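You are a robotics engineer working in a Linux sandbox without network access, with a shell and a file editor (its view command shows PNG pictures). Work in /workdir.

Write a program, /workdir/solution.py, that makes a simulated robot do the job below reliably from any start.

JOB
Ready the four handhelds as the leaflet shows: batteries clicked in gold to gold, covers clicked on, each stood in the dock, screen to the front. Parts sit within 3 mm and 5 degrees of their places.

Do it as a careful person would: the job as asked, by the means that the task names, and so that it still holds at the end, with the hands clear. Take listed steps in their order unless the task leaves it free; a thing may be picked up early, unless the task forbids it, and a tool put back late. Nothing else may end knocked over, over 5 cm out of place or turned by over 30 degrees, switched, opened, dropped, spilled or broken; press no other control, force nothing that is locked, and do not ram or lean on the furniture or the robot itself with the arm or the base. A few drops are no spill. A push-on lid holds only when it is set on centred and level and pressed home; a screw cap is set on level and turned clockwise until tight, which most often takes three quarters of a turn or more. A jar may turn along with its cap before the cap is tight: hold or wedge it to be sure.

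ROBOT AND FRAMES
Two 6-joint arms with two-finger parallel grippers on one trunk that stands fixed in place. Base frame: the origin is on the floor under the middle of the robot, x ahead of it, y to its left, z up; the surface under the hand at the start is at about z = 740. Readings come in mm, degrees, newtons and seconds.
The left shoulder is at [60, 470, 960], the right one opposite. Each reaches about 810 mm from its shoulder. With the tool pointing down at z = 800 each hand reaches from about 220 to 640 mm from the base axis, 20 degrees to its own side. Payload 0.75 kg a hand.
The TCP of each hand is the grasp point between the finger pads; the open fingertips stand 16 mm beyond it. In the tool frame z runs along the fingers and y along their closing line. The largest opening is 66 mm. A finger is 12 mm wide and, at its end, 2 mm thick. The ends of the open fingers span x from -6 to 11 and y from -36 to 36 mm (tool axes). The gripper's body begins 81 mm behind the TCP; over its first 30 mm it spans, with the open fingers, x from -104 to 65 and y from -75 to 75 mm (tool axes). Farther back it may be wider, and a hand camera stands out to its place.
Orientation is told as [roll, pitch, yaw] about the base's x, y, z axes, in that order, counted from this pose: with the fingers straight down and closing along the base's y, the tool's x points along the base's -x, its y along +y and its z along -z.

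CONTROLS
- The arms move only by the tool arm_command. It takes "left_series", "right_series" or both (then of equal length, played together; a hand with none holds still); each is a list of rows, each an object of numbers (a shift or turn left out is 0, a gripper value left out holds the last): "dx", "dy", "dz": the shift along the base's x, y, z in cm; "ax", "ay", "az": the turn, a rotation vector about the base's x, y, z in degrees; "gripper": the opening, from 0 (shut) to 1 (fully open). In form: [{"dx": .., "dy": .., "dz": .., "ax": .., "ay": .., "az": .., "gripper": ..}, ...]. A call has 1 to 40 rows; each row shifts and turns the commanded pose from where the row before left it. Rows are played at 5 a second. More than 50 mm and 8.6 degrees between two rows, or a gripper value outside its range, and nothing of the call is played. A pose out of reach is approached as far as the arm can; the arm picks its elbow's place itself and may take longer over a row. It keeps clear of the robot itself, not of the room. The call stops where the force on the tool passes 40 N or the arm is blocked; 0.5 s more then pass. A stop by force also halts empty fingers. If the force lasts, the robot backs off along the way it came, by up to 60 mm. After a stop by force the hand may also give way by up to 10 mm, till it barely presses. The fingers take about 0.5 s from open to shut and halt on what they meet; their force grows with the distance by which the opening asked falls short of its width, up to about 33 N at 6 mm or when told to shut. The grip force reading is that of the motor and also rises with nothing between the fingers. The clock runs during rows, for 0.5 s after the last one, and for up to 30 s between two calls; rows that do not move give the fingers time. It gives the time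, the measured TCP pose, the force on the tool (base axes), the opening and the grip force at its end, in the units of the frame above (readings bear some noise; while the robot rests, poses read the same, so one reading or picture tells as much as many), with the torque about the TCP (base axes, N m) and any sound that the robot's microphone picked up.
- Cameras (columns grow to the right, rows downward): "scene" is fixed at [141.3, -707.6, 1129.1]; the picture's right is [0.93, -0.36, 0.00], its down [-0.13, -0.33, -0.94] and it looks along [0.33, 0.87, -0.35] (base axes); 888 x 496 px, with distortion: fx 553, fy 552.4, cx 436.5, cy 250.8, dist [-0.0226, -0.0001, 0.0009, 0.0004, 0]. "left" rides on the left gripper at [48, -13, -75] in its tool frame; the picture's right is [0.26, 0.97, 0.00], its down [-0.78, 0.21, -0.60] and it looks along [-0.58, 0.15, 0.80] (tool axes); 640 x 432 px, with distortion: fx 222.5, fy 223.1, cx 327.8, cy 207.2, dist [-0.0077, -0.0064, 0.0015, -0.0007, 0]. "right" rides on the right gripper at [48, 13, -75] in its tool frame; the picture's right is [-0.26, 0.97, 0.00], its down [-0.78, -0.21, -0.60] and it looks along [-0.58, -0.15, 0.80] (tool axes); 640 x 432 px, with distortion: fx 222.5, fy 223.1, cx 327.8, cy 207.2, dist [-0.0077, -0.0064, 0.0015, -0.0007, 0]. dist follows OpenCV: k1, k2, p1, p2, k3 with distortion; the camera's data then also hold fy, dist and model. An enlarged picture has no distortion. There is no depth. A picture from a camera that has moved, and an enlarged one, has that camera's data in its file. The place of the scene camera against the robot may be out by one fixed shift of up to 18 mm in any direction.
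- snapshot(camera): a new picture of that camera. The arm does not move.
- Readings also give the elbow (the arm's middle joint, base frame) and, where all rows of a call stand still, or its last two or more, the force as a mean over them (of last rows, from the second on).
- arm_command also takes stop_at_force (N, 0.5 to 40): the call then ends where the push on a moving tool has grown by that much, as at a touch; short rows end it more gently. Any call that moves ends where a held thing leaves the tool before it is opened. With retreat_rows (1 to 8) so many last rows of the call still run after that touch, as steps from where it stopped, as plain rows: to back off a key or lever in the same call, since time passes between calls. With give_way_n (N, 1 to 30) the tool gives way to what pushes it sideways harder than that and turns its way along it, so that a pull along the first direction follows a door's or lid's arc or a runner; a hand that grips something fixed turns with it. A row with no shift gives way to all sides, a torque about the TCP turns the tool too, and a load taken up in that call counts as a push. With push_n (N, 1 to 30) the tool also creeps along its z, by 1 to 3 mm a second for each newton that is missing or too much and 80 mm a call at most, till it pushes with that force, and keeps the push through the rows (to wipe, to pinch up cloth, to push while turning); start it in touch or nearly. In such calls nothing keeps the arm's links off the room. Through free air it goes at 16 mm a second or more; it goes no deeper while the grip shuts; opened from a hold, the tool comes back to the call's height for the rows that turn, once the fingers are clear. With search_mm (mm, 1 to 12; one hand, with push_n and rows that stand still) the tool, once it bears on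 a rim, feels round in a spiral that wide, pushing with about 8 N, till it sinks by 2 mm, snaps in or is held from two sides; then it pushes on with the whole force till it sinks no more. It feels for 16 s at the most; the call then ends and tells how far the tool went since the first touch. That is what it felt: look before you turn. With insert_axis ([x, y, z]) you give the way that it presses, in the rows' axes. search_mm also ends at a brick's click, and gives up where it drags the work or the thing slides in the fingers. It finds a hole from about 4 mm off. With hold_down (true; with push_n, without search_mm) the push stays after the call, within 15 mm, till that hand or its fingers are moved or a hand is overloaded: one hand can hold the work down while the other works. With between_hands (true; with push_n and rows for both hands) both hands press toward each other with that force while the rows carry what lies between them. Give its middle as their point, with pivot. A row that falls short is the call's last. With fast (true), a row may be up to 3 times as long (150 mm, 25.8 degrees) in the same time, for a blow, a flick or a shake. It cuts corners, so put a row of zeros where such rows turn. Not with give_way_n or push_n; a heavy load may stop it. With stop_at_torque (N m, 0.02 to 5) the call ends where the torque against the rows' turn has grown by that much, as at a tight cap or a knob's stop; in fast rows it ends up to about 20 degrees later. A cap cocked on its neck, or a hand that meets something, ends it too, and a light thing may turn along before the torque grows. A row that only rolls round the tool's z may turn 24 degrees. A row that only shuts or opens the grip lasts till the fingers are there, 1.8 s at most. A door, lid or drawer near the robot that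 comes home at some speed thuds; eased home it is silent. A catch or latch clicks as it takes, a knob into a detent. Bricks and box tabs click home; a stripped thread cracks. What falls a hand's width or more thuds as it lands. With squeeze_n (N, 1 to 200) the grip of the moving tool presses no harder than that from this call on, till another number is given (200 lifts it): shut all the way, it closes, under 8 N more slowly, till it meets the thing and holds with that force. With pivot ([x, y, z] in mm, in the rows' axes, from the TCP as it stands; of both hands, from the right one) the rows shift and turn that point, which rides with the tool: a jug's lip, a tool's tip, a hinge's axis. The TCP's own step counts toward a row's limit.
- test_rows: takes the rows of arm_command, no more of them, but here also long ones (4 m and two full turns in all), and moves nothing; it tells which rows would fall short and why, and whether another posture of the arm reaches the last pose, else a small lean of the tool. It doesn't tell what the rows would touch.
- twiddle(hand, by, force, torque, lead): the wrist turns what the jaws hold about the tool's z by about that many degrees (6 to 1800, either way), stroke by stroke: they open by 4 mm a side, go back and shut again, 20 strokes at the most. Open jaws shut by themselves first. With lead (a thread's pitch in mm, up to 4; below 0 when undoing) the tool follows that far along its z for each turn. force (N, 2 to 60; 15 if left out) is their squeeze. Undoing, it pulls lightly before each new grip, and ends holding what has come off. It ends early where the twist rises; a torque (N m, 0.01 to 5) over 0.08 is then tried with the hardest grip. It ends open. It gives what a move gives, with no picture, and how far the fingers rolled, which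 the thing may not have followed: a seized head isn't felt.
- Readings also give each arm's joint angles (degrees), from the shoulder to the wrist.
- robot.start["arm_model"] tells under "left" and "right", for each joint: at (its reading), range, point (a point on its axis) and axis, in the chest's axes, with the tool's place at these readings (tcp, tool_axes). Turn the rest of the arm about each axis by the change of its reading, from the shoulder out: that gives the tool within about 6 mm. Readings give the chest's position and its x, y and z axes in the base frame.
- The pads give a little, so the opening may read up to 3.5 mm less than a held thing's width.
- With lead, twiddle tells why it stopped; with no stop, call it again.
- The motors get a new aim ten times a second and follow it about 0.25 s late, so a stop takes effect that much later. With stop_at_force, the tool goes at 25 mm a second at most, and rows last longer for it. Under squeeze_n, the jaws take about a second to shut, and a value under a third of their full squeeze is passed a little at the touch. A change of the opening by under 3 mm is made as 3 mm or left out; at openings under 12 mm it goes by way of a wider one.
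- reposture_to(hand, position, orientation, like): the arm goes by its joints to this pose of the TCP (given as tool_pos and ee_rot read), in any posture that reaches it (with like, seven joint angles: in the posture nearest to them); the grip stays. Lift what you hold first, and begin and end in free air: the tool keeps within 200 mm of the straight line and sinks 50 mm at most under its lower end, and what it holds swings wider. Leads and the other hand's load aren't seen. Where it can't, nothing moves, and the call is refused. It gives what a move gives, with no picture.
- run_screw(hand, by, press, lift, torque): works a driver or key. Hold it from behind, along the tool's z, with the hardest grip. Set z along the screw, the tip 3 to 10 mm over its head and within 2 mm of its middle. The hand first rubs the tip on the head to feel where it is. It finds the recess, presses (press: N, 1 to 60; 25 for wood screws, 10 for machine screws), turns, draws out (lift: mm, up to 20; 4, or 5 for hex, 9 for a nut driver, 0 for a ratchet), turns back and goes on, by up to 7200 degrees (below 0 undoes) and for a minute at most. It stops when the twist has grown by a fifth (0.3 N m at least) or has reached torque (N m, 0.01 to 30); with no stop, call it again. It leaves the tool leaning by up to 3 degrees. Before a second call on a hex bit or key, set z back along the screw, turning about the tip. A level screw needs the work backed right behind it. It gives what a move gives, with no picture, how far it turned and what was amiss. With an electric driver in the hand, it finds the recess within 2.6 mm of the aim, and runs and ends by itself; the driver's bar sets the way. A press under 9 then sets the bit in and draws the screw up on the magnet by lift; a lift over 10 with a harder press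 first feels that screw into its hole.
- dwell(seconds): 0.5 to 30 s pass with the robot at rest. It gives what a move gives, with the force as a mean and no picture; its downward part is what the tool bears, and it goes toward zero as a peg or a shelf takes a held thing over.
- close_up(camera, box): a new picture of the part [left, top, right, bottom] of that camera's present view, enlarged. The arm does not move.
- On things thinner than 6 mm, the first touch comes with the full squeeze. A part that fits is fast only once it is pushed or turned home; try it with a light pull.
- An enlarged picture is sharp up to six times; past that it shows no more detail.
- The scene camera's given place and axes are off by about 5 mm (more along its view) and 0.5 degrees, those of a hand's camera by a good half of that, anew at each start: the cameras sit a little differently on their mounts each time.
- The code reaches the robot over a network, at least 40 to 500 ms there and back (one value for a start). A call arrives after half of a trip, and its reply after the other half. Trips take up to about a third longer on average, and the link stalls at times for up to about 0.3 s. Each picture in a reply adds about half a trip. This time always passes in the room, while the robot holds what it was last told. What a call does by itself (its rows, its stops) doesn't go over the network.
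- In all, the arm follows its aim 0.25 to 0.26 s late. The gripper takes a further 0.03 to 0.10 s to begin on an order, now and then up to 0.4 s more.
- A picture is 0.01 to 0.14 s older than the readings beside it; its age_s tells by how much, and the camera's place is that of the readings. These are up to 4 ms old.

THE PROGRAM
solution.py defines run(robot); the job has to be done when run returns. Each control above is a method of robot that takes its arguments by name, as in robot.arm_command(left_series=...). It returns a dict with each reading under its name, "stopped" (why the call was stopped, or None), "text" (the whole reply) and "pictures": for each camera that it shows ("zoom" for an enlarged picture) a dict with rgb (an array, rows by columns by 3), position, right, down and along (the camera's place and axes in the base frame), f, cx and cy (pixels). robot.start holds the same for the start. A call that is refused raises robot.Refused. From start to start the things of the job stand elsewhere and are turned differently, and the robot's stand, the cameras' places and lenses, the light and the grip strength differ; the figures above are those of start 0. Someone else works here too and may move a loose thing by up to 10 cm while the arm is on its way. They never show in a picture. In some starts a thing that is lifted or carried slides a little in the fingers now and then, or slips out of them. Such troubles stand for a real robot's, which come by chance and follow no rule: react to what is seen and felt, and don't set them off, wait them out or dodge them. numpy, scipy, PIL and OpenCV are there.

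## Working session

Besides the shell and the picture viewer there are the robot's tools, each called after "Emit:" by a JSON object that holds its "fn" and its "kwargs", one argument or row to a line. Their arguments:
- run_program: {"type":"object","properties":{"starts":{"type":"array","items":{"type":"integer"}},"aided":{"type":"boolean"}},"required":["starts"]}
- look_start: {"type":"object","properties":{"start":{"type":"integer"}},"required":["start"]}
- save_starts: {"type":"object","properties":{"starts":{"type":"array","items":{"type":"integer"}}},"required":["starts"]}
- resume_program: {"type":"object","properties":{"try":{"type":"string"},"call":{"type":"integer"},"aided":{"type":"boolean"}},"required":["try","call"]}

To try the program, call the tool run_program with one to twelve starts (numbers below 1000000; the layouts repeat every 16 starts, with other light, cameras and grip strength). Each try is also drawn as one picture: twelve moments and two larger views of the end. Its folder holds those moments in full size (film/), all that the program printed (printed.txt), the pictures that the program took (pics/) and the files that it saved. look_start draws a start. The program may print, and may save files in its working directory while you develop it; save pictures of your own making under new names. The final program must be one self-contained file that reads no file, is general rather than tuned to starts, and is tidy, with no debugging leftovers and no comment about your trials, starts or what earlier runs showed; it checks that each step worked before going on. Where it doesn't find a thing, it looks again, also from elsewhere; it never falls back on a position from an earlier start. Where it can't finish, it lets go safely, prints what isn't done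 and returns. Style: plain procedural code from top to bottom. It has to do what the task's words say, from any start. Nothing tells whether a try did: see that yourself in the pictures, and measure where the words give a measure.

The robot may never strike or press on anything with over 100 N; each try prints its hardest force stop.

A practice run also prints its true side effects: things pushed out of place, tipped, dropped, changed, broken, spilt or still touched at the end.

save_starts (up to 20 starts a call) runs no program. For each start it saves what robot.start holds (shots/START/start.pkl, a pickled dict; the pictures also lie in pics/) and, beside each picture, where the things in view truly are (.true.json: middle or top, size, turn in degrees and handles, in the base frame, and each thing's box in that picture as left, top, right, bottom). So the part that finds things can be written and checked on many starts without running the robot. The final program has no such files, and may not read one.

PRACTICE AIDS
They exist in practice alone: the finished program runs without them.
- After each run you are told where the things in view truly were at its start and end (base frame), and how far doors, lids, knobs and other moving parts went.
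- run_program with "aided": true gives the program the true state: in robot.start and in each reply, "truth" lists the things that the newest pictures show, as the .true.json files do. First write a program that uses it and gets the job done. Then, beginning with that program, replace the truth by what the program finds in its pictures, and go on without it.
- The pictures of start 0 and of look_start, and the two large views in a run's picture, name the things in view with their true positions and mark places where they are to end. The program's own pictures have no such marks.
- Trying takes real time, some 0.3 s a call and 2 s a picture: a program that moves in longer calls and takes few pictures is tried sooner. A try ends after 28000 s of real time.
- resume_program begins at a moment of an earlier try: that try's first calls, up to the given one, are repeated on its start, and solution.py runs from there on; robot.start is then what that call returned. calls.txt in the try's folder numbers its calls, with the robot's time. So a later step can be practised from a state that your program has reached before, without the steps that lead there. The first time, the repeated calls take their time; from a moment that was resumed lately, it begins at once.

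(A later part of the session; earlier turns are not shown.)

```bash
cd /workdir; ls runs/046_start200; cat runs/046_start200/printed.txt; cat dev/seg.sh; wc -l runs/046_start200/trace.txt
```

```text
calls.txt
film
film.png
fits.pkl
ground.pkl
log.pkl
pics
printed.txt
solution.py
state1354.pkl
state1356.pkl
state1358.pkl
state1404.pkl
state1469.pkl
state1515.pkl
state1564.pkl
state1616.pkl
state1659.pkl
state1712.pkl
state1716.pkl
state1718.pkl
state1763.pkl
state1806.pkl
state1857.pkl
state1939.pkl
state2023.pkl
state2103.pkl
state2108.pkl
state2109.pkl
state2154.pkl
state2159.pkl
state2160.pkl
state2205.pkl
state2228.pkl
state2229.pkl
state2274.pkl
trace.txt
041_start200 1354 docked 3 calls 2275 mishaps ['1356:the left hand was stopped: out of reach.', '1716:the handheld is not where it was.', '2108:the handheld is not where it was.', '2159:the handheld is not where it was.', '2228:the handheld is not where it was.']
#!/bin/bash
# seg.sh folder from to [width]
python3 - "$@" <<'P'
import sys,re
f,a,b=sys.argv[1],int(sys.argv[2]),int(sys.argv[3]); w=int(sys.argv[4]) if len(sys.argv)>4 else 190
n=0
for l in open('/workdir/runs/'+f+'/trace.txt'):
    m=re.search(r'(?:[@#]|>> )(\d+)',l)
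    if m: n=int(m.group(1))
    if a<=n<=b and "None ['stops so far" not in l:
        l=re.sub(r' +',' ',l.rstrip()).replace("['battery', 'cover']",'BC').replace("['battery']",'B').replace('[ ','[').replace(' ]',']').replace('.0,',',').replace('.0]',']').replace('handheld','hh')
        print(l[:w])
P
292 runs/046_start200/trace.txt
```

View /workdir/runs/046_start200/film.png

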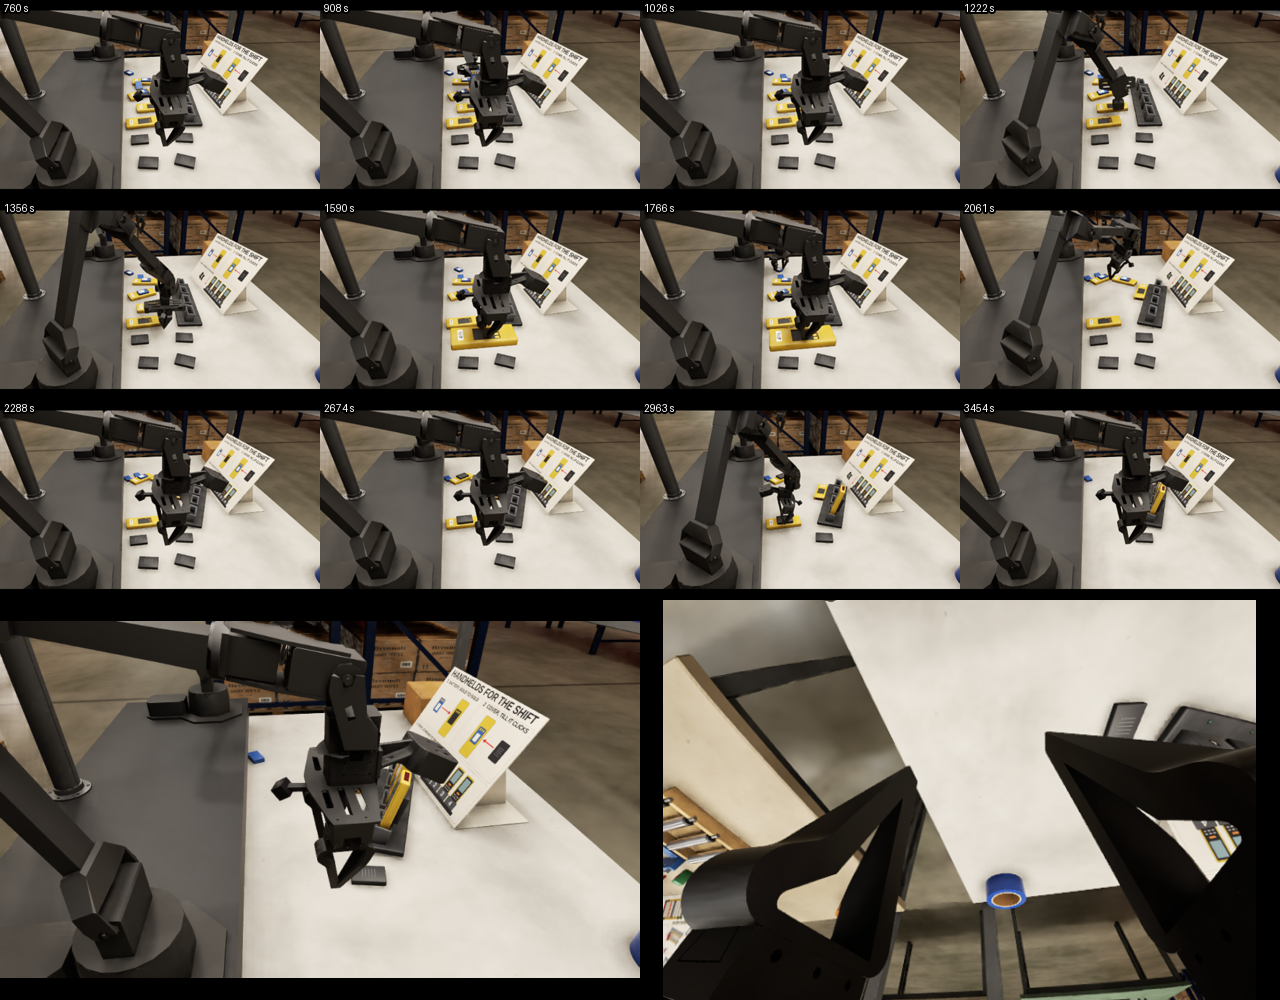

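```bash
cd /workdir; dev/seg.sh 046_start200 1354 1470 220 | head -70; echo ......; dev/seg.sh 046_start200 1700 1770 220 | head -40;  echo ......; dev/seg.sh 046_start200 2100 2280 220 | head -90
```

```text
withdraw @1354 t=2181
survey @1354 t=2181
 >> 1356 None ['left hand out of reach, approached as far as the arm can: row 4 (row 4: the arm is stretched; short by 4.0 mm and 1.0 degrees)']
Looking the table over again: the left hand was stopped: out of reach.
withdraw @1356 t=2186
survey @1358 t=2190
found in 57s []
 dock [] None False [529.4 -22.8 749.] [0. 0. -112.8]
 hh [] None False [267. -146. 750.] [0. 0. -86.9]
 cover [] None False [420.6 -255. 746.2] [0. 0. 79.2]
 cover [] None False [269.5 -359.3 746.2] [0. 0. 80.3]
 cover [] None False [240.9 -247.4 746.2] [0. 0. 91.7]
 cover [] None False [395.9 -366.8 746.2] [0. 0. 65.8]
 hh B None False [405.2 230.7 750.] [0. 0. -134.]
 hh B None False [286.7 274.5 750.] [0. 0. -54.8]
 hh B None False [489.6 90.5 750.] [0. 0. 157.]
 battery [] None True [261.9 331.3 749.2] [172.6 4.8 15.9]
turn_over @1404 t=2253 left [0. 13.9 -14.7] [-0. -20. 90.] [0. -12. 13.8] [180. 10. 90.] battery[261.9 331.3 749.2]
pick @1404 t=2253 left battery[261.9 331.3 749.2] [0. 13.9 -14.7] [-0. -20. 90.]
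 see #1409 battery [] 68/0.96 moved [-1.2 -2.1 2.7] [7.2 3.9 0.1] at [260.1 332.5 746.3] [179.8 0.9 16.3]
 approach @1416 22 True [0.3 -1.5 0.5 -0.2 -0. 0.] F [-0.8 -0.6 1.3]
 see #1418 battery [] 60/1.00 moved [-0.1 -0.5 -0.2] [0.1 0.2 0.1] at [259.8 333. 746.5] [179.9 0.7 16.2]
 approach @1424 0 True [-0.1 1.1 2.3 0.3 -0.3 0.5] F [-3.7 1.5 15.7]
 see #1428 battery [] 62/0.91 moved [0. -0.3 0.3] [0.4 1. 0.3] at [258.3 334.8 778.8] [-179.3 -0.2 16.2]
hand_over @1428 t=2313 left [0. -12. 13.8] [180. 10. 90.]
 see #1433 battery [] 115/0.94 moved [0.6 1.5 4.] [1. -0.7 -0.3] at [330.9 -0.6 918.7] [91.3 0.4 -0.3]
 approach @1440 36 True [-0.9 0.8 0.6 0.1 -0.1 0.] F [-4.5 -3.6 2.6]
 see #1442 battery [] 115/0.94 moved [-0. -0.3 -0.3] [0. -0. 0.1] at [331. -0.9 918.6] [91.3 0.3 -0.5]
 approach @1450 0 True [0.2 1.2 -0.4 -0.2 -0. -0.1] F [-3.5 -3.9 3.2]
 see #1457 battery [] 96/0.90 moved [-0.3 -0.4 -0.1] [-0.1 0.3 -0.4] at [330.9 -0.6 917.9] [91.3 0.6 -0.2]
set_down @1457 t=2350 right
 approach @1465 2 True [0.9 -0.1 -0.9 -0.2 -0.1 0.1] F [-0.4 0.1 3.2]
 press @1466 6 [1.1 -0.1 0.7] F [-1.5 -2.2 7.7] False
survey @1469 t=2365
found in 4s []
 dock [] None False [529.2 -23. 749.] [0. 0. -112.8]
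 hh B None False [405. 230.7 750.] [0. 0. -134.1]
 hh B None False [287.5 274.3 750.] [0. 0. -54.9]
 hh [] None False [266.9 -146. 750.] [0. 0. -87.]
 hh B None False [489.6 91.4 750.] [0. 0. 156.9]
 battery [] None False [348.7 -224.6 747.] [0. 0. 0.8]
 cover [] None False [421.6 -254.7 746.2] [0. 0. 79.3]
 cover [] None False [269.7 -359.2 746.2] [0. 0. 80.2]
 cover [] None False [240.6 -247.6 746.2] [0. 0. 91.7]
 cover [] None False [395.8 -366.8 746.2] [0. 0. 65.8]
......
 press @1703 9 [-2.3 1.8 -0.9] F [-1.2 0.5 9.6] False
 >> 1707 None ['heard: snap']
 press @1707 32 [-2.1 1.4 -2.4] F [1.2 -0.4 18.9] True
 see #1712 hh BC 270/0.95 moved [-2.3 0.2 -1.1] [0.1 0.1 0.4] at [285.9 277.7 750.5] [0.6 -0.4 -55.3]
move_hh @1712 t=2647 left [0. 3. 11.] [-180. 0. -90.] [0. 45. -11.] [-0. 0. 90.] hh[405. 230.7 750.]
pick @1712 t=2647 left hh[405. 230.7 750.] [0. 3. 11.] [-180. 0. -90.]
 see #1716 hh BC 144/0.50 142/0.49 moved [1.6 0.1 1.2] [-0.2 -0.4 -0.] at [405. 230.7 750.] [0. 0. -134.1]
Looking the table over again: the hh is not where it was.
withdraw @1716 t=2654
survey @1718 t=2659
 stands False [50.4 -176.8 -320.6] [116.5 -54.6 157.8]
 stands False [138.4 -176.8 -320.6] [116.5 -54.6 157.8]
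 stands False [226.4 -176.8 -320.6] [116.5 -54.6 157.8]
 stands False [314.4 -176.8 -320.6] [116.5 -54.6 157.8]
 stands False [-348.2 -138.8 -178.9] [106.6 -25.3 172.7]
 stands False [-260.2 -138.8 -178.9] [106.6 -25.3 172.7]
 stands False [-172.2 -138.8 -178.9] [106.6 -25.3 172.7]
 stands False [-84.2 -138.8 -178.9] [106.6 -25.3 172.7]
found in 27s []
 dock [] None False [529. -22.9 749.] [0. 0. -112.8]
 hh BC None False [285.6 277. 750.] [0. 0. -55.2]
 hh BC None False [266.6 -147.3 750.] [0. 0. -86.5]
 cover [] None False [420.7 -254.7 746.2] [0. 0. 79.2]
 cover [] None False [395.9 -366.7 746.2] [0. 0. 65.8]
 hh B None False [404.9 230.4 750.] [0. 0. -134.2]
 hh B None False [489.6 90.6 750.] [0. 0. 157.2]
move_part @1763 t=2721 right [0. 3. 12.5] [-180. 0. -90.] cover[395.9 -366.7 746.2] hh[266.6 -147.3 750.] [0. 6. 28.8] [0. 0. -90.]
pick @1763 t=2721 right cover[395.9 -366.7 746.2] [0. 3. 12.5] [-180. 0. -90.]
 see #1767 cover [] 156/1.00 moved [-0.4 0.6 0.3] [0.1 -0. 0.] at [395.2 -366.8 746.6] [0.1 -0. 65.8]
......
 see #2103 dock [] 150/0.81 moved [-0.5 0.4 0.] [0.4 -0.1 0.] at [529.1 -22.5 748.7] [0.7 0. -112.9]
 see #2103 hh BC 227/0.83 moved [0.4 0.2 1.4] [-0.6 -0. -0.2] at [526.1 -69.3 837.2] [104. 0.1 67.1]
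 stands True [-0.2 0. 1.7] [-0.2 -0.1 -0.1]
drag @2103 t=3153 left hh[489.6 90.6 750.] [0.8 -42. 26.7] [180. 20. -37.2]
 see #2108 hh BC 106/0.44 104/0.43 moved [-1.1 -2.1 2.3] [-0.1 2.4 1.5] at [489.6 90.6 750.] [0. 0. 157.2]
Looking the table over again: the hh is not where it was.
withdraw @2108 t=3170
survey @2109 t=3174
found in 17s []
 dock [] None False [529.3 -22.9 749.] [0. 0. -112.8]
 hh BC 2 True [526.1 -69.3 837.2] [104. 0.1 67.1]
 hh BC 3 True [491.5 -151. 836.9] [104.3 0.2 67.]
 hh BC 1 True [560.9 14.9 837.9] [104.5 -0.4 67.5]
 cover [] None False [420.5 -254.8 746.2] [0. 0. 79.3]
 hh B None False [490.1 90.8 750.] [0. 0. 157.2]
drag @2154 t=3235 left hh[490.1 90.8 750.] [5.2 -45.4 24.3] [180. -20. 142.8]
 see #2159 hh B 141/0.54 134/0.51 moved [0.9 -0.9 3.9] [-1.6 0.6 -0.1] at [490.1 90.8 750.] [0. 0. 157.2]
Looking the table over again: the hh is not where it was.
withdraw @2159 t=3267
survey @2160 t=3272
found in 3s []
 dock [] None False [529.2 -22.9 749.] [0. 0. -112.8]
 hh BC 3 True [491.5 -151. 836.9] [104.3 0.2 67.]
 hh BC 2 True [526.1 -69.3 837.2] [104. 0.1 67.1]
 hh BC 1 True [560.9 14.9 837.9] [104.5 -0.4 67.5]
 hh B None False [489.2 91.6 750.] [0. 0. 157.2]
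 cover [] None False [420.8 -255.2 746.2] [0. 0. 79.2]
drag @2205 t=3334 left hh[489.2 91.6 750.] [0.8 -42. 26.7] [180. 20. -37.2]
 see #2210 hh B 108/0.64 90/0.52 moved [-2. -0.9 0.5] [-0.5 2.5 1.1] at [489.2 91.6 750.] [0. 0. 157.2]
 approach @2220 2 True [0.4 1.6 0.9 0.1 -0. -0.1] F [-7. 5.9 8.7]
 press @2220 7 [0.4 1.6 2.9] F [-7. 5.9 8.7] False
 see #2228 hh B 101/0.56 110/0.60 moved [-9.7 -3.3 -5.2] [-1.3 5.2 11.5] at [459. 131.4 750.] [0. 0. 157.2]
Looking the table over again: the hh is not where it was.
withdraw @2228 t=3369
survey @2229 t=3372
found in 14s []
 dock [] None False [529.3 -23.2 749.] [0. 0. -112.8]
 hh BC 3 True [491.5 -151. 836.9] [104.3 0.2 67.]
 hh BC 2 True [526.1 -69.3 837.2] [104. 0.1 67.1]
 hh BC 1 True [560.9 14.9 837.9] [104.5 -0.4 67.5]
 cover [] None False [420.8 -255.1 746.2] [0. 0. 79.3]
 hh B None False [465. 132.5 750.] [0. 0. 167.7]
withdraw @2274 t=3434
Not done: 1 of the hhs have no cover clicked in.
Not done: 1 of the hhs do not stand in the dock.
```

```bash
cd /workdir; dev/seg.sh 046_start200 1470 1712 200 | grep -v approach | head -70; echo ....; dev/seg.sh 046_start200 1763 2103 200 | grep -v "approach\|stands" | head -90
```

```text
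move_part @1515 t=2432 right [0. 3. 16.] [-180. 0. -90.] battery[348.7 -224.6 747.] hh[266.9 -146. 750.] [0. 6. 12.] [0. 0. 0.]
pick @1515 t=2432 right battery[348.7 -224.6 747.] [0. 3. 16.] [-180. 0. -90.]
 see #1519 battery [] 116/0.95 moved [-1.1 -0.9 0.5] [0. -0.1 -0.3] at [347.6 -225.5 747.5] [0. -0.1 0.5]
 see #1528 battery [] 115/0.94 moved [-0.3 -0.2 -0.2] [-0. -0. 0.] at [347.3 -225.7 747.3] [0. -0.1 0.6]
 see #1537 battery [] 103/0.94 moved [1. 0.5 0.3] [0.2 0.4 0.3] at [346.1 -227.6 779.3] [-0.4 0.7 0.9]
fit_part @1538 t=2462 right battery[272. -149.9 801.7] hh[266.9 -146. 750.] [0. 6. 12.] [0. 0. 0.]
 see #1540 battery [] 99/0.91 moved [0.1 -0.1 -0.2] [-0.1 -0.5 -0.2] at [272. -149.6 801.8] [-0.4 -1. -87.4]
 see #1540 hh [] 76/0.97 moved [0.5 0.1 0.7] [-0.3 0. 0.] at [267.1 -146.5 750.7] [-0.3 0. -86.9]
 see #1549 battery [] 101/0.93 moved [-0.1 -0.2 0.5] [-0.4 -0.2 -0.2] at [270.3 -148.3 777.4] [-1.2 -0.7 -86.9]
 see #1549 hh [] 84/1.00 moved [0.3 -0.3 0.4] [-0.1 -0.1 0.] at [266.8 -146.7 751.1] [-0.3 -0.1 -86.9]
 press @1557 9 [0.5 1. 1.] F [0.5 1.5 10.] False
 >> 1559 None ['heard: snap']
 press @1559 32 [0.5 0.8 -0.2] F [0.3 0. 15.3] True
 see #1564 hh B 229/0.94 moved [0.8 -0.4 -0.3] [0.1 -0.3 0.2] at [266.4 -147.6 750.8] [-0.3 -0.4 -86.7]
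move_part @1564 t=2486 right [0. 1. 13.8] [-180. 10. -90.] cover[240.6 -247.6 746.2] hh[266.4 -147.6 750.8] [0. 6. 16.3] [0. 0. 180.]
pick @1564 t=2486 right cover[240.6 -247.6 746.2] [0. 1. 13.8] [-180. 10. -90.]
 see #1568 cover [] 156/1.00 moved [0.7 0.5 0.3] [-0. 0.1 0.] at [240.1 -246.9 746.6] [-0. 0.1 91.8]
 see #1577 cover [] 156/1.00 moved [-0.5 -0.1 -0.2] [-0.1 -0. -0.1] at [240.2 -247.5 746.4] [-0.2 0. 91.7]
 see #1586 cover [] 140/0.97 moved [1.7 0.3 0.] [0.1 -0. -0.] at [237.6 -248.1 778.5] [0.4 0.5 91.8]
fit_part @1587 t=2514 right cover[273.3 -148.6 811.7] hh[266.4 -147.6 750.8] [0. 6. 16.3] [0. 0. 180.]
 see #1589 cover [] 134/0.93 moved [0. 0. 0.1] [0.2 -0. 0.] at [273.7 -148.1 811.8] [0.3 -0.1 93.2]
 see #1589 hh B 49/1.00 moved [-1.2 0.4 0.5] [0. 0.2 0.] at [266.8 -146.4 751.2] [-0.2 -0.2 -86.7]
 see #1597 cover [] 126/0.88 moved [0. 0. 0.1] [0.4 0.2 0.] at [271.7 -146.9 788.2] [0.8 0.6 93.2]
 see #1597 hh B 28/1.00 moved [0.2 0.4 -0.1] [-0. 0. 0.] at [267.2 -146.6 751.1] [-0.2 -0.2 -86.6]
 press @1607 9 [-0.8 -0.2 0.2] F [1.2 0.6 12.9] False
 >> 1611 None ['heard: snap']
 press @1611 32 [-0.3 -0.7 -0.8] F [1.6 0.7 24.8] True
 see #1616 hh BC 283/0.98 moved [0.7 -0.8 -0.5] [0. 0.4 0.] at [266.5 -147.3 750.6] [-0.2 0.2 -86.6]
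move_part @1616 t=2540 right [0. -4.9 12.6] [180. -10. 90.] cover[269.7 -359.2 746.2] hh[266.5 -147.3 750.6] [0. 6. 28.8] [0. 0. 90.]
pick @1616 t=2540 right cover[269.7 -359.2 746.2] [0. -4.9 12.6] [180. -10. 90.]
 see #1620 cover [] 150/1.00 moved [-0.9 1.1 0.8] [0.4 0. -0.1] at [268.5 -359.9 747.1] [0.4 0. 80.1]
 see #1628 cover [] 156/1.00 moved [-0.4 0.3 -0.1] [0.1 0. -0.] at [268.1 -360.2 747.] [0.5 0. 80.]
 see #1638 cover [] 137/1.00 moved [-1.1 -0.1 -0.1] [0. -0. -0.1] at [265.3 -362. 779.6] [1. 0.4 79.7]
 see #1641 cover [] 142/0.99 moved [0.1 0.1 0.2] [0.1 -0.3 0.] at [273.1 -150.2 823.1] [0.2 0. 3.3]
 see #1641 hh BC 85/1.00 moved [0.5 -0.7 0.3] [0.2 -0.2 -0.] at [265.9 -147.9 750.9] [0. 0. -86.6]
 see #1651 cover [] 140/0.98 moved [-0. 0. 0.1] [0.1 0.1 0.] at [272. -147.8 791.1] [0.1 0.1 3.5]
 see #1651 hh BC 88/1.00 moved [0.5 -0.1 -0.1] [-0.1 -0.2 0.1] at [265.8 -148.3 750.8] [-0. -0.1 -86.5]
 press @1656 6 [-0.5 -1.7 0.2] F [-2.8 -4.2 9.] False
move_part @1659 t=2589 left [-0. 0.9 14.7] [180. 20. 90.] cover[271.2 -149.3 779.8] hh[287.5 274.3 750.] [0. 6. 16.3] [0. 0. 0.]
pick @1659 t=2589 left cover[271.2 -149.3 779.8] [-0. 0.9 14.7] [180. 20. 90.]
 see #1664 cover [] 154/0.99 moved [0.4 1.3 0.7] [0.6 -0.6 0.1] at [271.5 -148. 780.5] [0.3 -0.4 3.5]
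 see #1673 cover [] 154/0.99 moved [0.2 0.2 -0.1] [-0.1 -0.1 0.2] at [271.7 -147.8 780.4] [0.2 -0.5 3.7]
 see #1682 cover [] 138/0.97 moved [-0.1 0.1 -0.4] [-0.2 0. -0.2] at [270.2 -144.2 804.6] [1.5 -0.2 3.3]
fit_part @1683 t=2622 left cover[291.9 276.8 807.2] hh[287.5 274.3 750.] [0. 6. 16.3] [0. 0. 0.]
 see #1685 cover [] 137/0.96 moved [-0. 0.1 0.] [-0.3 0.3 -0.3] at [291.1 277.7 806.9] [-0. 0.4 -55.]
 see #1685 hh B 62/0.97 moved [-1. 0.5 1.3] [0.4 -0.3 -0.9] at [287.3 275.5 751.3] [0.4 -0.3 -55.8]
 see #1693 cover [] 141/0.99 moved [-0. 0. -0.] [0.2 -0.1 0.1] at [291.6 279.5 787.5] [0.4 -0.4 -56.]
 see #1693 hh B 29/0.94 moved [-0.3 -0.1 0.3] [0.1 -0.1 0.2] at [287.1 275.7 751.6] [0.5 -0.4 -55.6]
 press @1703 9 [-2.3 1.8 -0.9] F [-1.2 0.5 9.6] False
 >> 1707 None ['heard: snap']
 press @1707 32 [-2.1 1.4 -2.4] F [1.2 -0.4 18.9] True
 see #1712 hh BC 270/0.95 moved [-2.3 0.2 -1.1] [0.1 0.1 0.4] at [285.9 277.7 750.5] [0.6 -0.4 -55.3]
move_hh @1712 t=2647 left [0. 3. 11.] [-180. 0. -90.] [0. 45. -11.] [-0. 0. 90.] hh[405. 230.7 750.]
pick @1712 t=2647 left hh[405. 230.7 750.] [0. 3. 11.] [-180. 0. -90.]
....
move_part @1763 t=2721 right [0. 3. 12.5] [-180. 0. -90.] cover[395.9 -366.7 746.2] hh[266.6 -147.3 750.] [0. 6. 28.8] [0. 0. -90.]
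pick @1763 t=2721 right cover[395.9 -366.7 746.2] [0. 3. 12.5] [-180. 0. -90.]
 see #1767 cover [] 156/1.00 moved [-0.4 0.6 0.3] [0.1 -0. 0.] at [395.2 -366.8 746.6] [0.1 -0. 65.8]
 see #1776 cover [] 156/1.00 moved [-0.1 0.2 0.2] [-0. 0. -0.] at [394.9 -366.9 746.8] [0. -0. 65.7]
 see #1785 cover [] 143/1.00 moved [0.3 0.5 -0.] [0.1 0.2 0.] at [390.4 -367.3 777.] [0.8 0.7 65.7]
 see #1788 cover [] 142/1.00 moved [-0.2 -0.4 0.6] [-0.6 -0.5 -0.4] at [272.8 -148.5 823.2] [-0.6 -0.7 -176.8]
 see #1788 hh BC 114/0.91 moved [0.8 -0.7 0.6] [-0. -0.1 0.2] at [266. -148.1 750.6] [-0. -0.1 -86.3]
 see #1798 cover [] 137/0.96 moved [0.2 0.3 -0.5] [0.4 0.5 0.5] at [272. -148.5 791.2] [0.6 0.5 -175.9]
 see #1798 hh BC 113/0.87 moved [0. 0. 0.2] [0. -0.2 -0.4] at [266. -148.1 750.8] [-0. -0.3 -86.7]
 press @1803 6 [-0.1 0.2 -0.5] F [0.8 -1.9 9.1] False
move_part @1806 t=2798 left [-0. -0.9 14.7] [-180. 20. -90.] cover[271.2 -148. 779.3] hh[404.9 230.4 750.] [0. 6. 16.3] [0. 0. 0.]
pick @1806 t=2798 left cover[271.2 -148. 779.3] [-0. -0.9 14.7] [-180. 20. -90.]
 see #1811 cover [] 154/0.99 moved [-1.1 -1.5 1.4] [-0.7 0.4 0.1] at [272.2 -146.4 780.7] [-0.3 0.4 -176.8]
 see #1821 cover [] 152/0.97 moved [-0.1 -0. -0.2] [0.1 0.1 0.1] at [272.3 -146.4 780.5] [-0.2 0.5 -176.7]
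 see #1830 cover [] 142/1.00 moved [1.4 1.2 -0.6] [0.3 -0.1 0.] at [269.8 -142.8 803.8] [-1.1 0.2 -176.8]
fit_part @1831 t=2831 left cover[408.8 224.2 806.] hh[404.9 230.4 750.] [0. 6. 16.3] [0. 0. 0.]
 see #1833 cover [] 140/0.99 moved [0. 0.1 -0.1] [0.2 -0.2 -0.3] at [407.6 224.7 805.6] [-0.5 -0.1 -134.9]
 see #1833 hh B 63/1.00 moved [1. -0.1 1.] [-0.1 0.6 -0.1] at [404.2 229.7 751.] [-0.1 0.6 -134.3]
 see #1841 cover [] 131/0.93 moved [-0. 0.1 -0.1] [0.2 -0.3 0.] at [406.8 224.4 787.2] [0. -0.1 -134.5]
 see #1841 hh B 53/1.00 moved [-0.2 -0.2 0.] [-0.1 -0.1 0.2] at [404.2 230. 751.] [-0.3 0.5 -134.1]
 press @1851 9 [0.9 -0.4 -0.1] F [-3.4 2.6 11.3] False
 >> 1852 None ['heard: snap']
 press @1852 32 [0.7 -0.3 -0.6] F [-1.1 2. 15.5] True
 see #1857 hh BC 266/0.99 moved [-0.1 -0.3 -0.3] [0.3 -0.1 0.1] at [404.1 230.3 750.8] [0. 0.4 -133.9]
move_hh @1857 t=2854 left [0. 3. 11.] [-180. 0. -90.] [0. 45. -11.] [-0. 0. 90.] hh[404.1 230.3 750.8]
pick @1857 t=2854 left hh[404.1 230.3 750.8] [0. 3. 11.] [-180. 0. -90.]
 see #1861 hh BC 282/0.97 moved [0.7 0.1 0.1] [-0.1 -0.2 -0.] at [403.7 229.7 750.9] [-0.1 0.2 -133.9]
 see #1871 hh BC 275/0.95 moved [-0.1 0.2 0.1] [-0.1 0. -0.] at [403.9 229.7 750.9] [-0.2 0.2 -133.9]
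 see #1881 hh BC 220/0.94 moved [-0.2 -0.5 -0.1] [0.3 0.1 -0.1] at [399.9 233.3 779.2] [-1. 0.3 -134.2]
hand_over @1881 t=2876 left [0. 45. -11.] [-0. 0. 90.]
 see #1886 hh BC 297/0.87 moved [0.1 -0.1 -3.3] [0. -0.2 0.1] at [329.9 -0.7 912.7] [74.2 -0.3 -179.9]
 see #1895 hh BC 292/0.85 moved [0. -0.2 -0.4] [-0. 0. -0.] at [329.5 -0.9 911.8] [74.1 -0.3 -179.8]
 see #1910 hh BC 251/0.78 moved [-0.2 0.1 -0.] [-0.2 0.3 0.1] at [329. -0.5 908.9] [74.3 -0.5 -179.7]
dock @1910 t=2914 right
 see #1914 hh BC 264/0.83 moved [0.1 -0.5 0.6] [0.1 -0.1 -0.1] at [502.3 -157.2 909.3] [100.5 -0.4 66.5]
 see #1914 dock [] 102/0.80 moved [0.2 -0.2 -0.1] [0.5 0.2 -0.4] at [528.7 -23. 748.9] [0.5 0.2 -113.2]
 see #1921 hh BC 261/0.82 moved [0. 0.2 0.] [-0.3 -0.2 -0.] at [495.6 -153.8 883.9] [98.7 0.1 66.5]
 see #1921 dock [] 120/0.81 moved [0. -0.2 0.1] [0.1 -0. 0.2] at [528.5 -22.9 749.1] [0.6 0.1 -113.]
 press @1932 6 [-0.2 -0.3 -0.2] F [-2.7 -6.4 7.] False
 see #1934 hh BC 208/0.83 moved [-0. -0.1 -0.1] [0.3 0.1 0.] at [486. -149. 838.2] [98.8 -0.1 67.1]
 see #1934 dock [] 118/0.87 moved [0.4 0.3 -1.1] [0.1 -0.2 -0.1] at [528.6 -23.4 748.] [0.7 -0.1 -113.1]
 see #1939 dock [] 141/0.90 moved [-0.1 -0.4 0.5] [0.2 0. 0.2] at [528.3 -23.1 748.4] [1. -0.1 -112.9]
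 see #1939 hh BC 240/0.88 moved [-0.1 0.3 2.2] [0.1 0.1 -0.2] at [491.5 -151. 836.9] [104.3 0.2 67.]
move_hh @1939 t=2950 right [0. -0.6 12.6] [180. 12. 90.] [0. 45. -11.] [-0. 0. 90.] hh[266. -148.1 750.8]
pick @1939 t=2950 right hh[266. -148.1 750.8] [0. -0.6 12.6] [180. 12. 90.]
 see #1943 hh BC 278/0.97 moved [-1. 0.9 -0.2] [-0.3 0.3 0.2] at [266.9 -147. 750.6] [-0.3 0. -86.5]
 see #1952 hh BC 237/0.94 moved [0.4 -0.3 -0.3] [-0. -0.1 -0.1] at [266.6 -147.4 750.3] [-0.4 -0.1 -86.5]
 see #1961 hh BC 180/0.81 moved [0.3 -0.2 0.1] [-0.1 -0.4 0.1] at [263.6 -151.7 777.5] [-1.5 -1.6 -86.2]
hand_over @1961 t=2973 right [0. 45. -11.] [-0. 0. 90.]
 see #1966 hh BC 289/0.85 moved [-0.5 -1.7 -2.1] [-0.2 1.2 0.2] at [329.7 4.2 914.6] [89. -0.6 1.4]
 see #1975 hh BC 295/0.86 moved [0. -0. -0.7] [0.1 -0. 0.] at [329.4 4.4 913.4] [89. -0.5 1.4]
 see #1990 hh BC 271/0.85 moved [-0.5 0.2 -0.3] [-0.5 -0.7 0.1] at [328.4 3.6 910.9] [88.9 -0.3 0.5]
dock @1990 t=3014 left
 see #1994 hh BC 271/0.85 moved [0.1 -0.2 0.6] [-0.2 0.6 -0.] at [565.2 10.6 909.7] [98.8 0.3 67.5]
 see #1994 dock [] 135/0.75 moved [-3.4 -0.4 1.7] [-0. 0. 0.] at [529.2 -19.9 750.1] [0.9 -0.1 -112.9]
 see #2002 hh BC 258/0.81 moved [-0. 0.1 0.1] [-0.2 0. -0.] at [563.9 14.2 883.6] [98.4 -0.1 67.2]
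 see #2002 dock [] 147/0.81 moved [-0.3 0.2 -0.6] [0.1 0.1 0.1] at [529.6 -19.7 749.5] [1. 0. -112.9]
 press @2016 6 [0.8 0.4 -0.1] F [3. -3.6 6.2] False
 see #2018 hh BC 203/0.81 moved [-0.1 0.1 -0.6] [0.9 0.2 -0.] at [555.9 17.4 839.5] [98.8 0.1 67.3]
 see #2018 dock [] 114/0.82 moved [-0.3 -0.3 -0.7] [-0. 0.2 0.2] at [529.4 -19.3 748.8] [1. 0.2 -112.7]
 see #2023 dock [] 140/0.79 moved [0.3 0.6 0.3] [0.4 -0.2 -0.1] at [529.8 -19.8 749.1] [1.4 -0. -112.8]
 see #2023 hh BC 225/0.82 moved [0.1 0.5 2.5] [0.5 0.2 0.1] at [560.9 14.9 837.9] [104.5 -0.4 67.5]
move_hh @2023 t=3054 left [0. -0.6 12.6] [180. 12. 90.] [0. 48.9 -13.2] [-0. -20. 90.] hh[285.6 277. 750.]
pick @2023 t=3054 left hh[285.6 277. 750.] [0. -0.6 12.6] [180. 12. 90.]
 see #2027 hh BC 274/0.96 moved [-1.9 -0.6 0.2] [0.4 -0.1 1.7] at [284.1 278.3 750.2] [0.4 -0.1 -53.5]
 see #2036 hh BC 229/0.91 moved [-0.6 -0.3 -0.6] [-0. 0.3 -0.3] at [283.5 278.6 749.6] [0.4 0.2 -53.8]
 see #2045 hh BC 190/0.81 moved [-0. -0.3 0.4] [-0.6 -0.2 0.1] at [281.1 279.7 782.5] [-0.2 0.3 -54.2]
hand_over @2045 t=3079 left [0. 48.9 -13.2] [-0. -20. 90.]
 see #2050 hh BC 299/0.87 moved [-0.6 0.9 -2.3] [-0.6 -0.5 0.5] at [329.2 1.7 915.2] [88.5 -0.2 179.4]
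 see #2059 hh BC 299/0.87 moved [0.1 -0.1 -0.4] [0.1 0.1 0.] at [329.2 0.7 915.3] [88.7 -0.2 179.4]
 see #2074 hh BC 260/0.82 moved [0.2 -0.7 -0.1] [0.3 0.2 0.1] at [329.3 1. 911.7] [89.2 -0.2 179.8]
dock @2074 t=3119 right
 see #2077 hh BC 252/0.79 moved [-0. -0.1 0.4] [-0.3 -0.4 -0.3] at [533.7 -69.5 909.1] [98.9 0.1 66.5]
 see #2077 dock [] 191/0.77 moved [2.9 0.3 -0.5] [-1. 0.1 -0.] at [529. -22.6 748.6] [0.4 0.1 -112.8]
 see #2083 hh BC 249/0.79 moved [0. -0. 0.1] [-0.1 0. 0.] at [529. -71.2 880.2] [99.2 0. 67.2]
 see #2083 dock [] 183/0.77 moved [-0.1 -0.1 0.] [-0.1 0.1 -0.1] at [528.9 -22.4 748.6] [0.3 0.2 -112.9]
 press @2096 6 [0.3 -1. 0.4] F [0.3 -1.9 7.6] False
 see #2098 hh BC 210/0.85 moved [-0.1 -0.1 -0.5] [0.6 -0.2 -0.1] at [521.1 -68.3 838.6] [99.5 -0.1 66.9]
 see #2098 dock [] 137/0.82 moved [0.5 -0.1 0.1] [0. -0.1 -0.] at [528.6 -22.8 748.7] [0.3 0.1 -113.]
 see #2103 dock [] 150/0.81 moved [-0.5 0.4 0.] [0.4 -0.1 0.] at [529.1 -22.5 748.7] [0.7 0. -112.9]
 see #2103 hh BC 227/0.83 moved [0.4 0.2 1.4] [-0.6 -0. -0.2] at [526.1 -69.3 837.2] [104. 0.1 67.1]
drag @2103 t=3153 left hh[489.6 90.6 750.] [0.8 -42. 26.7] [180. 20. -37.2]
```

```bash
cd /workdir; cat dev/harness.py; cat dev/wrap_multi.py; cat dev/wrap_full.py
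```

```text
"""development harness: logs calls, checkpoints state"""
import sys,pickle,copy,time,os,traceback
sys.path.insert(0,'/workdir/dev')
import numpy as np, cv2
import main as M
np.set_printoptions(precision=1,suppress=True,linewidth=220)
class Logged:
    def __init__(s,robot,n=0):
        s.robot=robot; s.start=robot.start; s.Refused=robot.Refused; s.log=[('start',{},strip(robot.start))]; s.n=n; s.truth=robot.start.get('truth'); s.last=robot.start; s.truths=[]
    def __getattr__(s,name):
        def call(**kw):
            r=getattr(s.robot,name)(**kw); s.n+=1; s.log.append((name,kw,dict(strip(r),aims={h:a.get('aim') for h,a in M.ARMS.items()})))
            if r.get('truth'): s.truth=r['truth']; s.truths.append((s.n,s.truth))
            if 'left_tool_pos' in r: s.last=r
            extra=[l for l in r['text'].split('\n') if not l.startswith(('stops so far','stopped in','time','left_','right_','chest','left joints','right joints'))]
            if name!='close_up' and (extra or r.get('stopped')): print('   >>',s.n,r.get('stopped'),extra)
            return r
        return call
    def save(s): pickle.dump(s.log,open('log.pkl','wb'))
def strip(r):
    r=dict(r); r['pictures']={k:{a:b for a,b in p.items() if a!='rgb'} for k,p in (r.get('pictures') or {}).items()}; return r
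def load(folder):
    import glob
    log=pickle.load(open(folder+'/log.pkl','rb'))
    files=sorted(glob.glob(folder+'/pics/*_zoom.png'),key=lambda f:int(os.path.basename(f).split('_')[0])); k=len(files)-sum(x[0]=='close_up' for x in log)
    for name,kw,r in log:
        if name=='close_up': r['pictures']['zoom']['file']=files[k]; k+=1
    return log
def with_rgb(p): return dict(p,rgb=cv2.imread(p['file'])[...,::-1])
def draw(view,thing,at,img,col=(0,255,0),boxes=None,scale=1):
    model,own=M.model_of(thing,M.apply(M.inv(at),view["camera"][:3,3])[2]<0)
    i,p,o=M.facing_edges(view,model,at,(boxes or [])+[(at@a,s) for a,s in own]); px=M.project(view,p)
    for (u,v),f in zip(px,M.lookup(view['free'],px)):
        if f: cv2.circle(img,(int(((u+.5)*scale-.5)*8),int(((v+.5)*scale-.5)*8)),8,col,-1,cv2.LINE_AA,3)
def rpy(T):
    from scipy.spatial.transform import Rotation
    return Rotation.from_matrix(T[:3,:3]).as_euler('xyz',degrees=True)
def show(T): return '%s %s'%(T[:3,3],rpy(T))

# ---- tracing
OUT=None; ROBOT=None; FITS=[]
def say(*a):
    import builtins; builtins.print(*a,file=OUT,flush=True)
    if str(a[0]).startswith('Looking'): MISHAPS.append('%d:%s'%(ROBOT.n,a[0][30:]))
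MISHAPS=[]
def true_of(thing):
    NAME={'handheld':'handheld','battery':'battery','cover':'battery cover','dock':'charging dock'}
    c=[x for n,tr in ROBOT.truths[::-1][:14] for x in tr if x['name']==NAME[thing['kind']] and np.linalg.norm(np.array(x['centre'])-thing['pose'][:3,3])<40][:1]
    if not c: return ''
    c=min(c,key=lambda x:np.linalg.norm(np.array(x['centre'])-thing['pose'][:3,3])); return 'true %s yaw %s tilt %s'%(c['centre'],c['yaw'],c['tilt'])
def trace(robot):
    global OUT,ROBOT
    OUT=open('trace.txt','w'); ROBOT=robot; M.print=say; globals()['print']=say
    see0=M.see; look0=M.look
    def look(robot,hand,box):
        v=look0(robot,hand,box); v['n']=sum(x[0]=='close_up' for x in robot.log)-1; v['call']=robot.n; return v
    M.look=look
    def see(view,thing,spread,*a,**k):
        g=thing['pose']; last=[]; loc0=M.locate
        snap=copy.deepcopy((M.ARMS,M.THINGS,thing))
        def loc(*a,**k): f=loc0(*a,**k); last.append(f); return f
        M.locate=loc
        try: ok=see0(view,thing,spread,*a,**k)
        finally: M.locate=loc0
        last=[max(last[i:i+3],key=lambda f:(f['merit'],f['count'])) for i in range(0,len(last),3)]
        d=M.inv(g)@last[-1]['pose']
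        say('  see #%d'%view['call'],thing['kind'],thing['parts'],' '.join('%d/%.2f'%(f['count'],f['share']) for f in last),'moved',show(d),'at',show(thing['pose']),true_of(thing))
        FITS.append(dict(view={k:v for k,v in view.items() if k not in('image','free','sightings')},snap=snap,spread=spread,pose=last[-1]['pose'],ok=ok)); return ok
    M.see=see
    app0=M.approach
    def app(robot,hand,goal,back,gaps,*a,**k):
        r=app0(robot,hand,goal,back,gaps,*a,**k); say('  approach @%d'%robot.n,gaps,r,M.difference(M.tool_now(hand),M.shifted(goal,back*gaps))/np.repeat([1,M.DEG],3),'F',M.ARMS[hand]['force']); LAST[0]=goal; return r
    M.approach=app
    LAST=[np.eye(4)]; press0=M.press
    def press(robot,hand,back,force):
        press0(robot,hand,back,force); say('  press @%d'%robot.n,force,M.tool_now(hand)[:3,3]-LAST[0][:3,3],'F',M.ARMS[hand]['force'],M.ARMS[hand]['clicked'])
    M.press=press
    find0=M.find_things
    def find(*a):
        t0=time.process_time(); find0(*a); say('found in %.0fs'%(time.process_time()-t0),M.lacking())
        for t in M.THINGS: say('   ',t['kind'],t['parts'],t['slot'],bool(t['on']),show(t['pose']),true_of(t))
    M.find_things=find
    st0=M.stands_at
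    def st(h,place,*a):
        r=st0(h,place,*a); say('  stands',r,show(M.inv(M.things('dock')[0]['pose']@place)@h['pose'])); return r
    M.stands_at=st
    for name in ('move_part','move_handheld','pick','fit_part','drag','turn_over','hand_over','dock','withdraw','survey','set_down'):
        if hasattr(M,name): wrap(name)
def wrap(name):
    f=getattr(M,name)
    def g(robot,*a,**k):
        say('%s @%d t=%.0f'%(name,robot.n,robot.last['time']),*[x if isinstance(x,str) else x['kind']+str(x['pose'][:3,3]) if isinstance(x,dict) else show(x) if np.shape(x)==(4,4) else '' for x in a])
        if name in('move_part','move_handheld','withdraw','drag','turn_over','survey'): pickle.dump((M.ARMS,M.THINGS),open('state%d.pkl'%robot.n,'wb')); pickle.dump(M.GROUND,open('ground.pkl','wb'))
        return f(robot,*a,**k)
    setattr(M,name,g)
def restore(robot,folder,n):
    A,T=pickle.load(open('/workdir/%s/state%d.pkl'%(folder,n),'rb')); M.ARMS.update(A); M.THINGS[:]=T; robot.n=n; ground(folder); M.CLICKED[:]=[p for t in T for p in t['parts']]
    if 'left_tool_pos' not in robot.last: robot.last=dict(robot.last,time=0)
def ground(folder):
    f='/workdir/%s/ground.pkl'%folder
    if os.path.exists(f): M.GROUND[:]=pickle.load(open(f,'rb'))
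    else: M.GROUND[:]=[p[:2] for t in pickle.load(open('/workdir/%s/state34.pkl'%folder,'rb'))[1] for p in M.box_points(*M.boxes_of(t)[0],1000)]
def finish(robot):
    robot.save(); pickle.dump(FITS,open('fits.pkl','wb'))
def restore_fit(robot,folder,call):
    F=[f for f in pickle.load(open('/workdir/runs/%s/fits.pkl'%folder,'rb')) if f['view']['call']==call][-1]
    A,T,thing=F['snap']; M.ARMS.update(A); M.THINGS[:]=T; thing['pose']=F['pose']; robot.n=call
    if 'left_tool_pos' not in robot.last: robot.last=dict(robot.last,time=0)
import sys; sys.path.insert(0,'/workdir/dev')
from harness import *
import harness as H
CASES='CCC'.split()
def run(robot):
    def gap(c):
        f,n=c.split(':'); L=pickle.load(open('/workdir/runs/%s/log.pkl'%f,'rb')); first=int(open('/workdir/runs/%s/trace.txt'%f).readline().split('@')[1].split()[0])
        return abs(L[int(n)-first][2].get('time',-1)-robot.start['time'])
    f,n=min(CASES,key=gap).split(':')
    robot=Logged(robot); trace(robot); restore(robot,'runs/'+f,int(n)); M.start_arms=lambda s:None; M.ROUNDS=8; M.MOVES=14
    try: M.run(robot); print(f,n,'docked',len(M.docked()),'calls',robot.n,'mishaps',H.MISHAPS)
    except Exception: say(traceback.format_exc()); print('failed',robot.n)
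    finally: finish(robot)
import sys; sys.path.insert(0,'/workdir/dev')
from harness import *
import harness as H
def run(robot):
    robot=Logged(robot); trace(robot)
    try: M.run(robot); print('docked',len(M.docked()),'calls',robot.n,'mishaps',H.MISHAPS)
    except Exception: say(traceback.format_exc()); print('failed',robot.n)
    finally: finish(robot)
```

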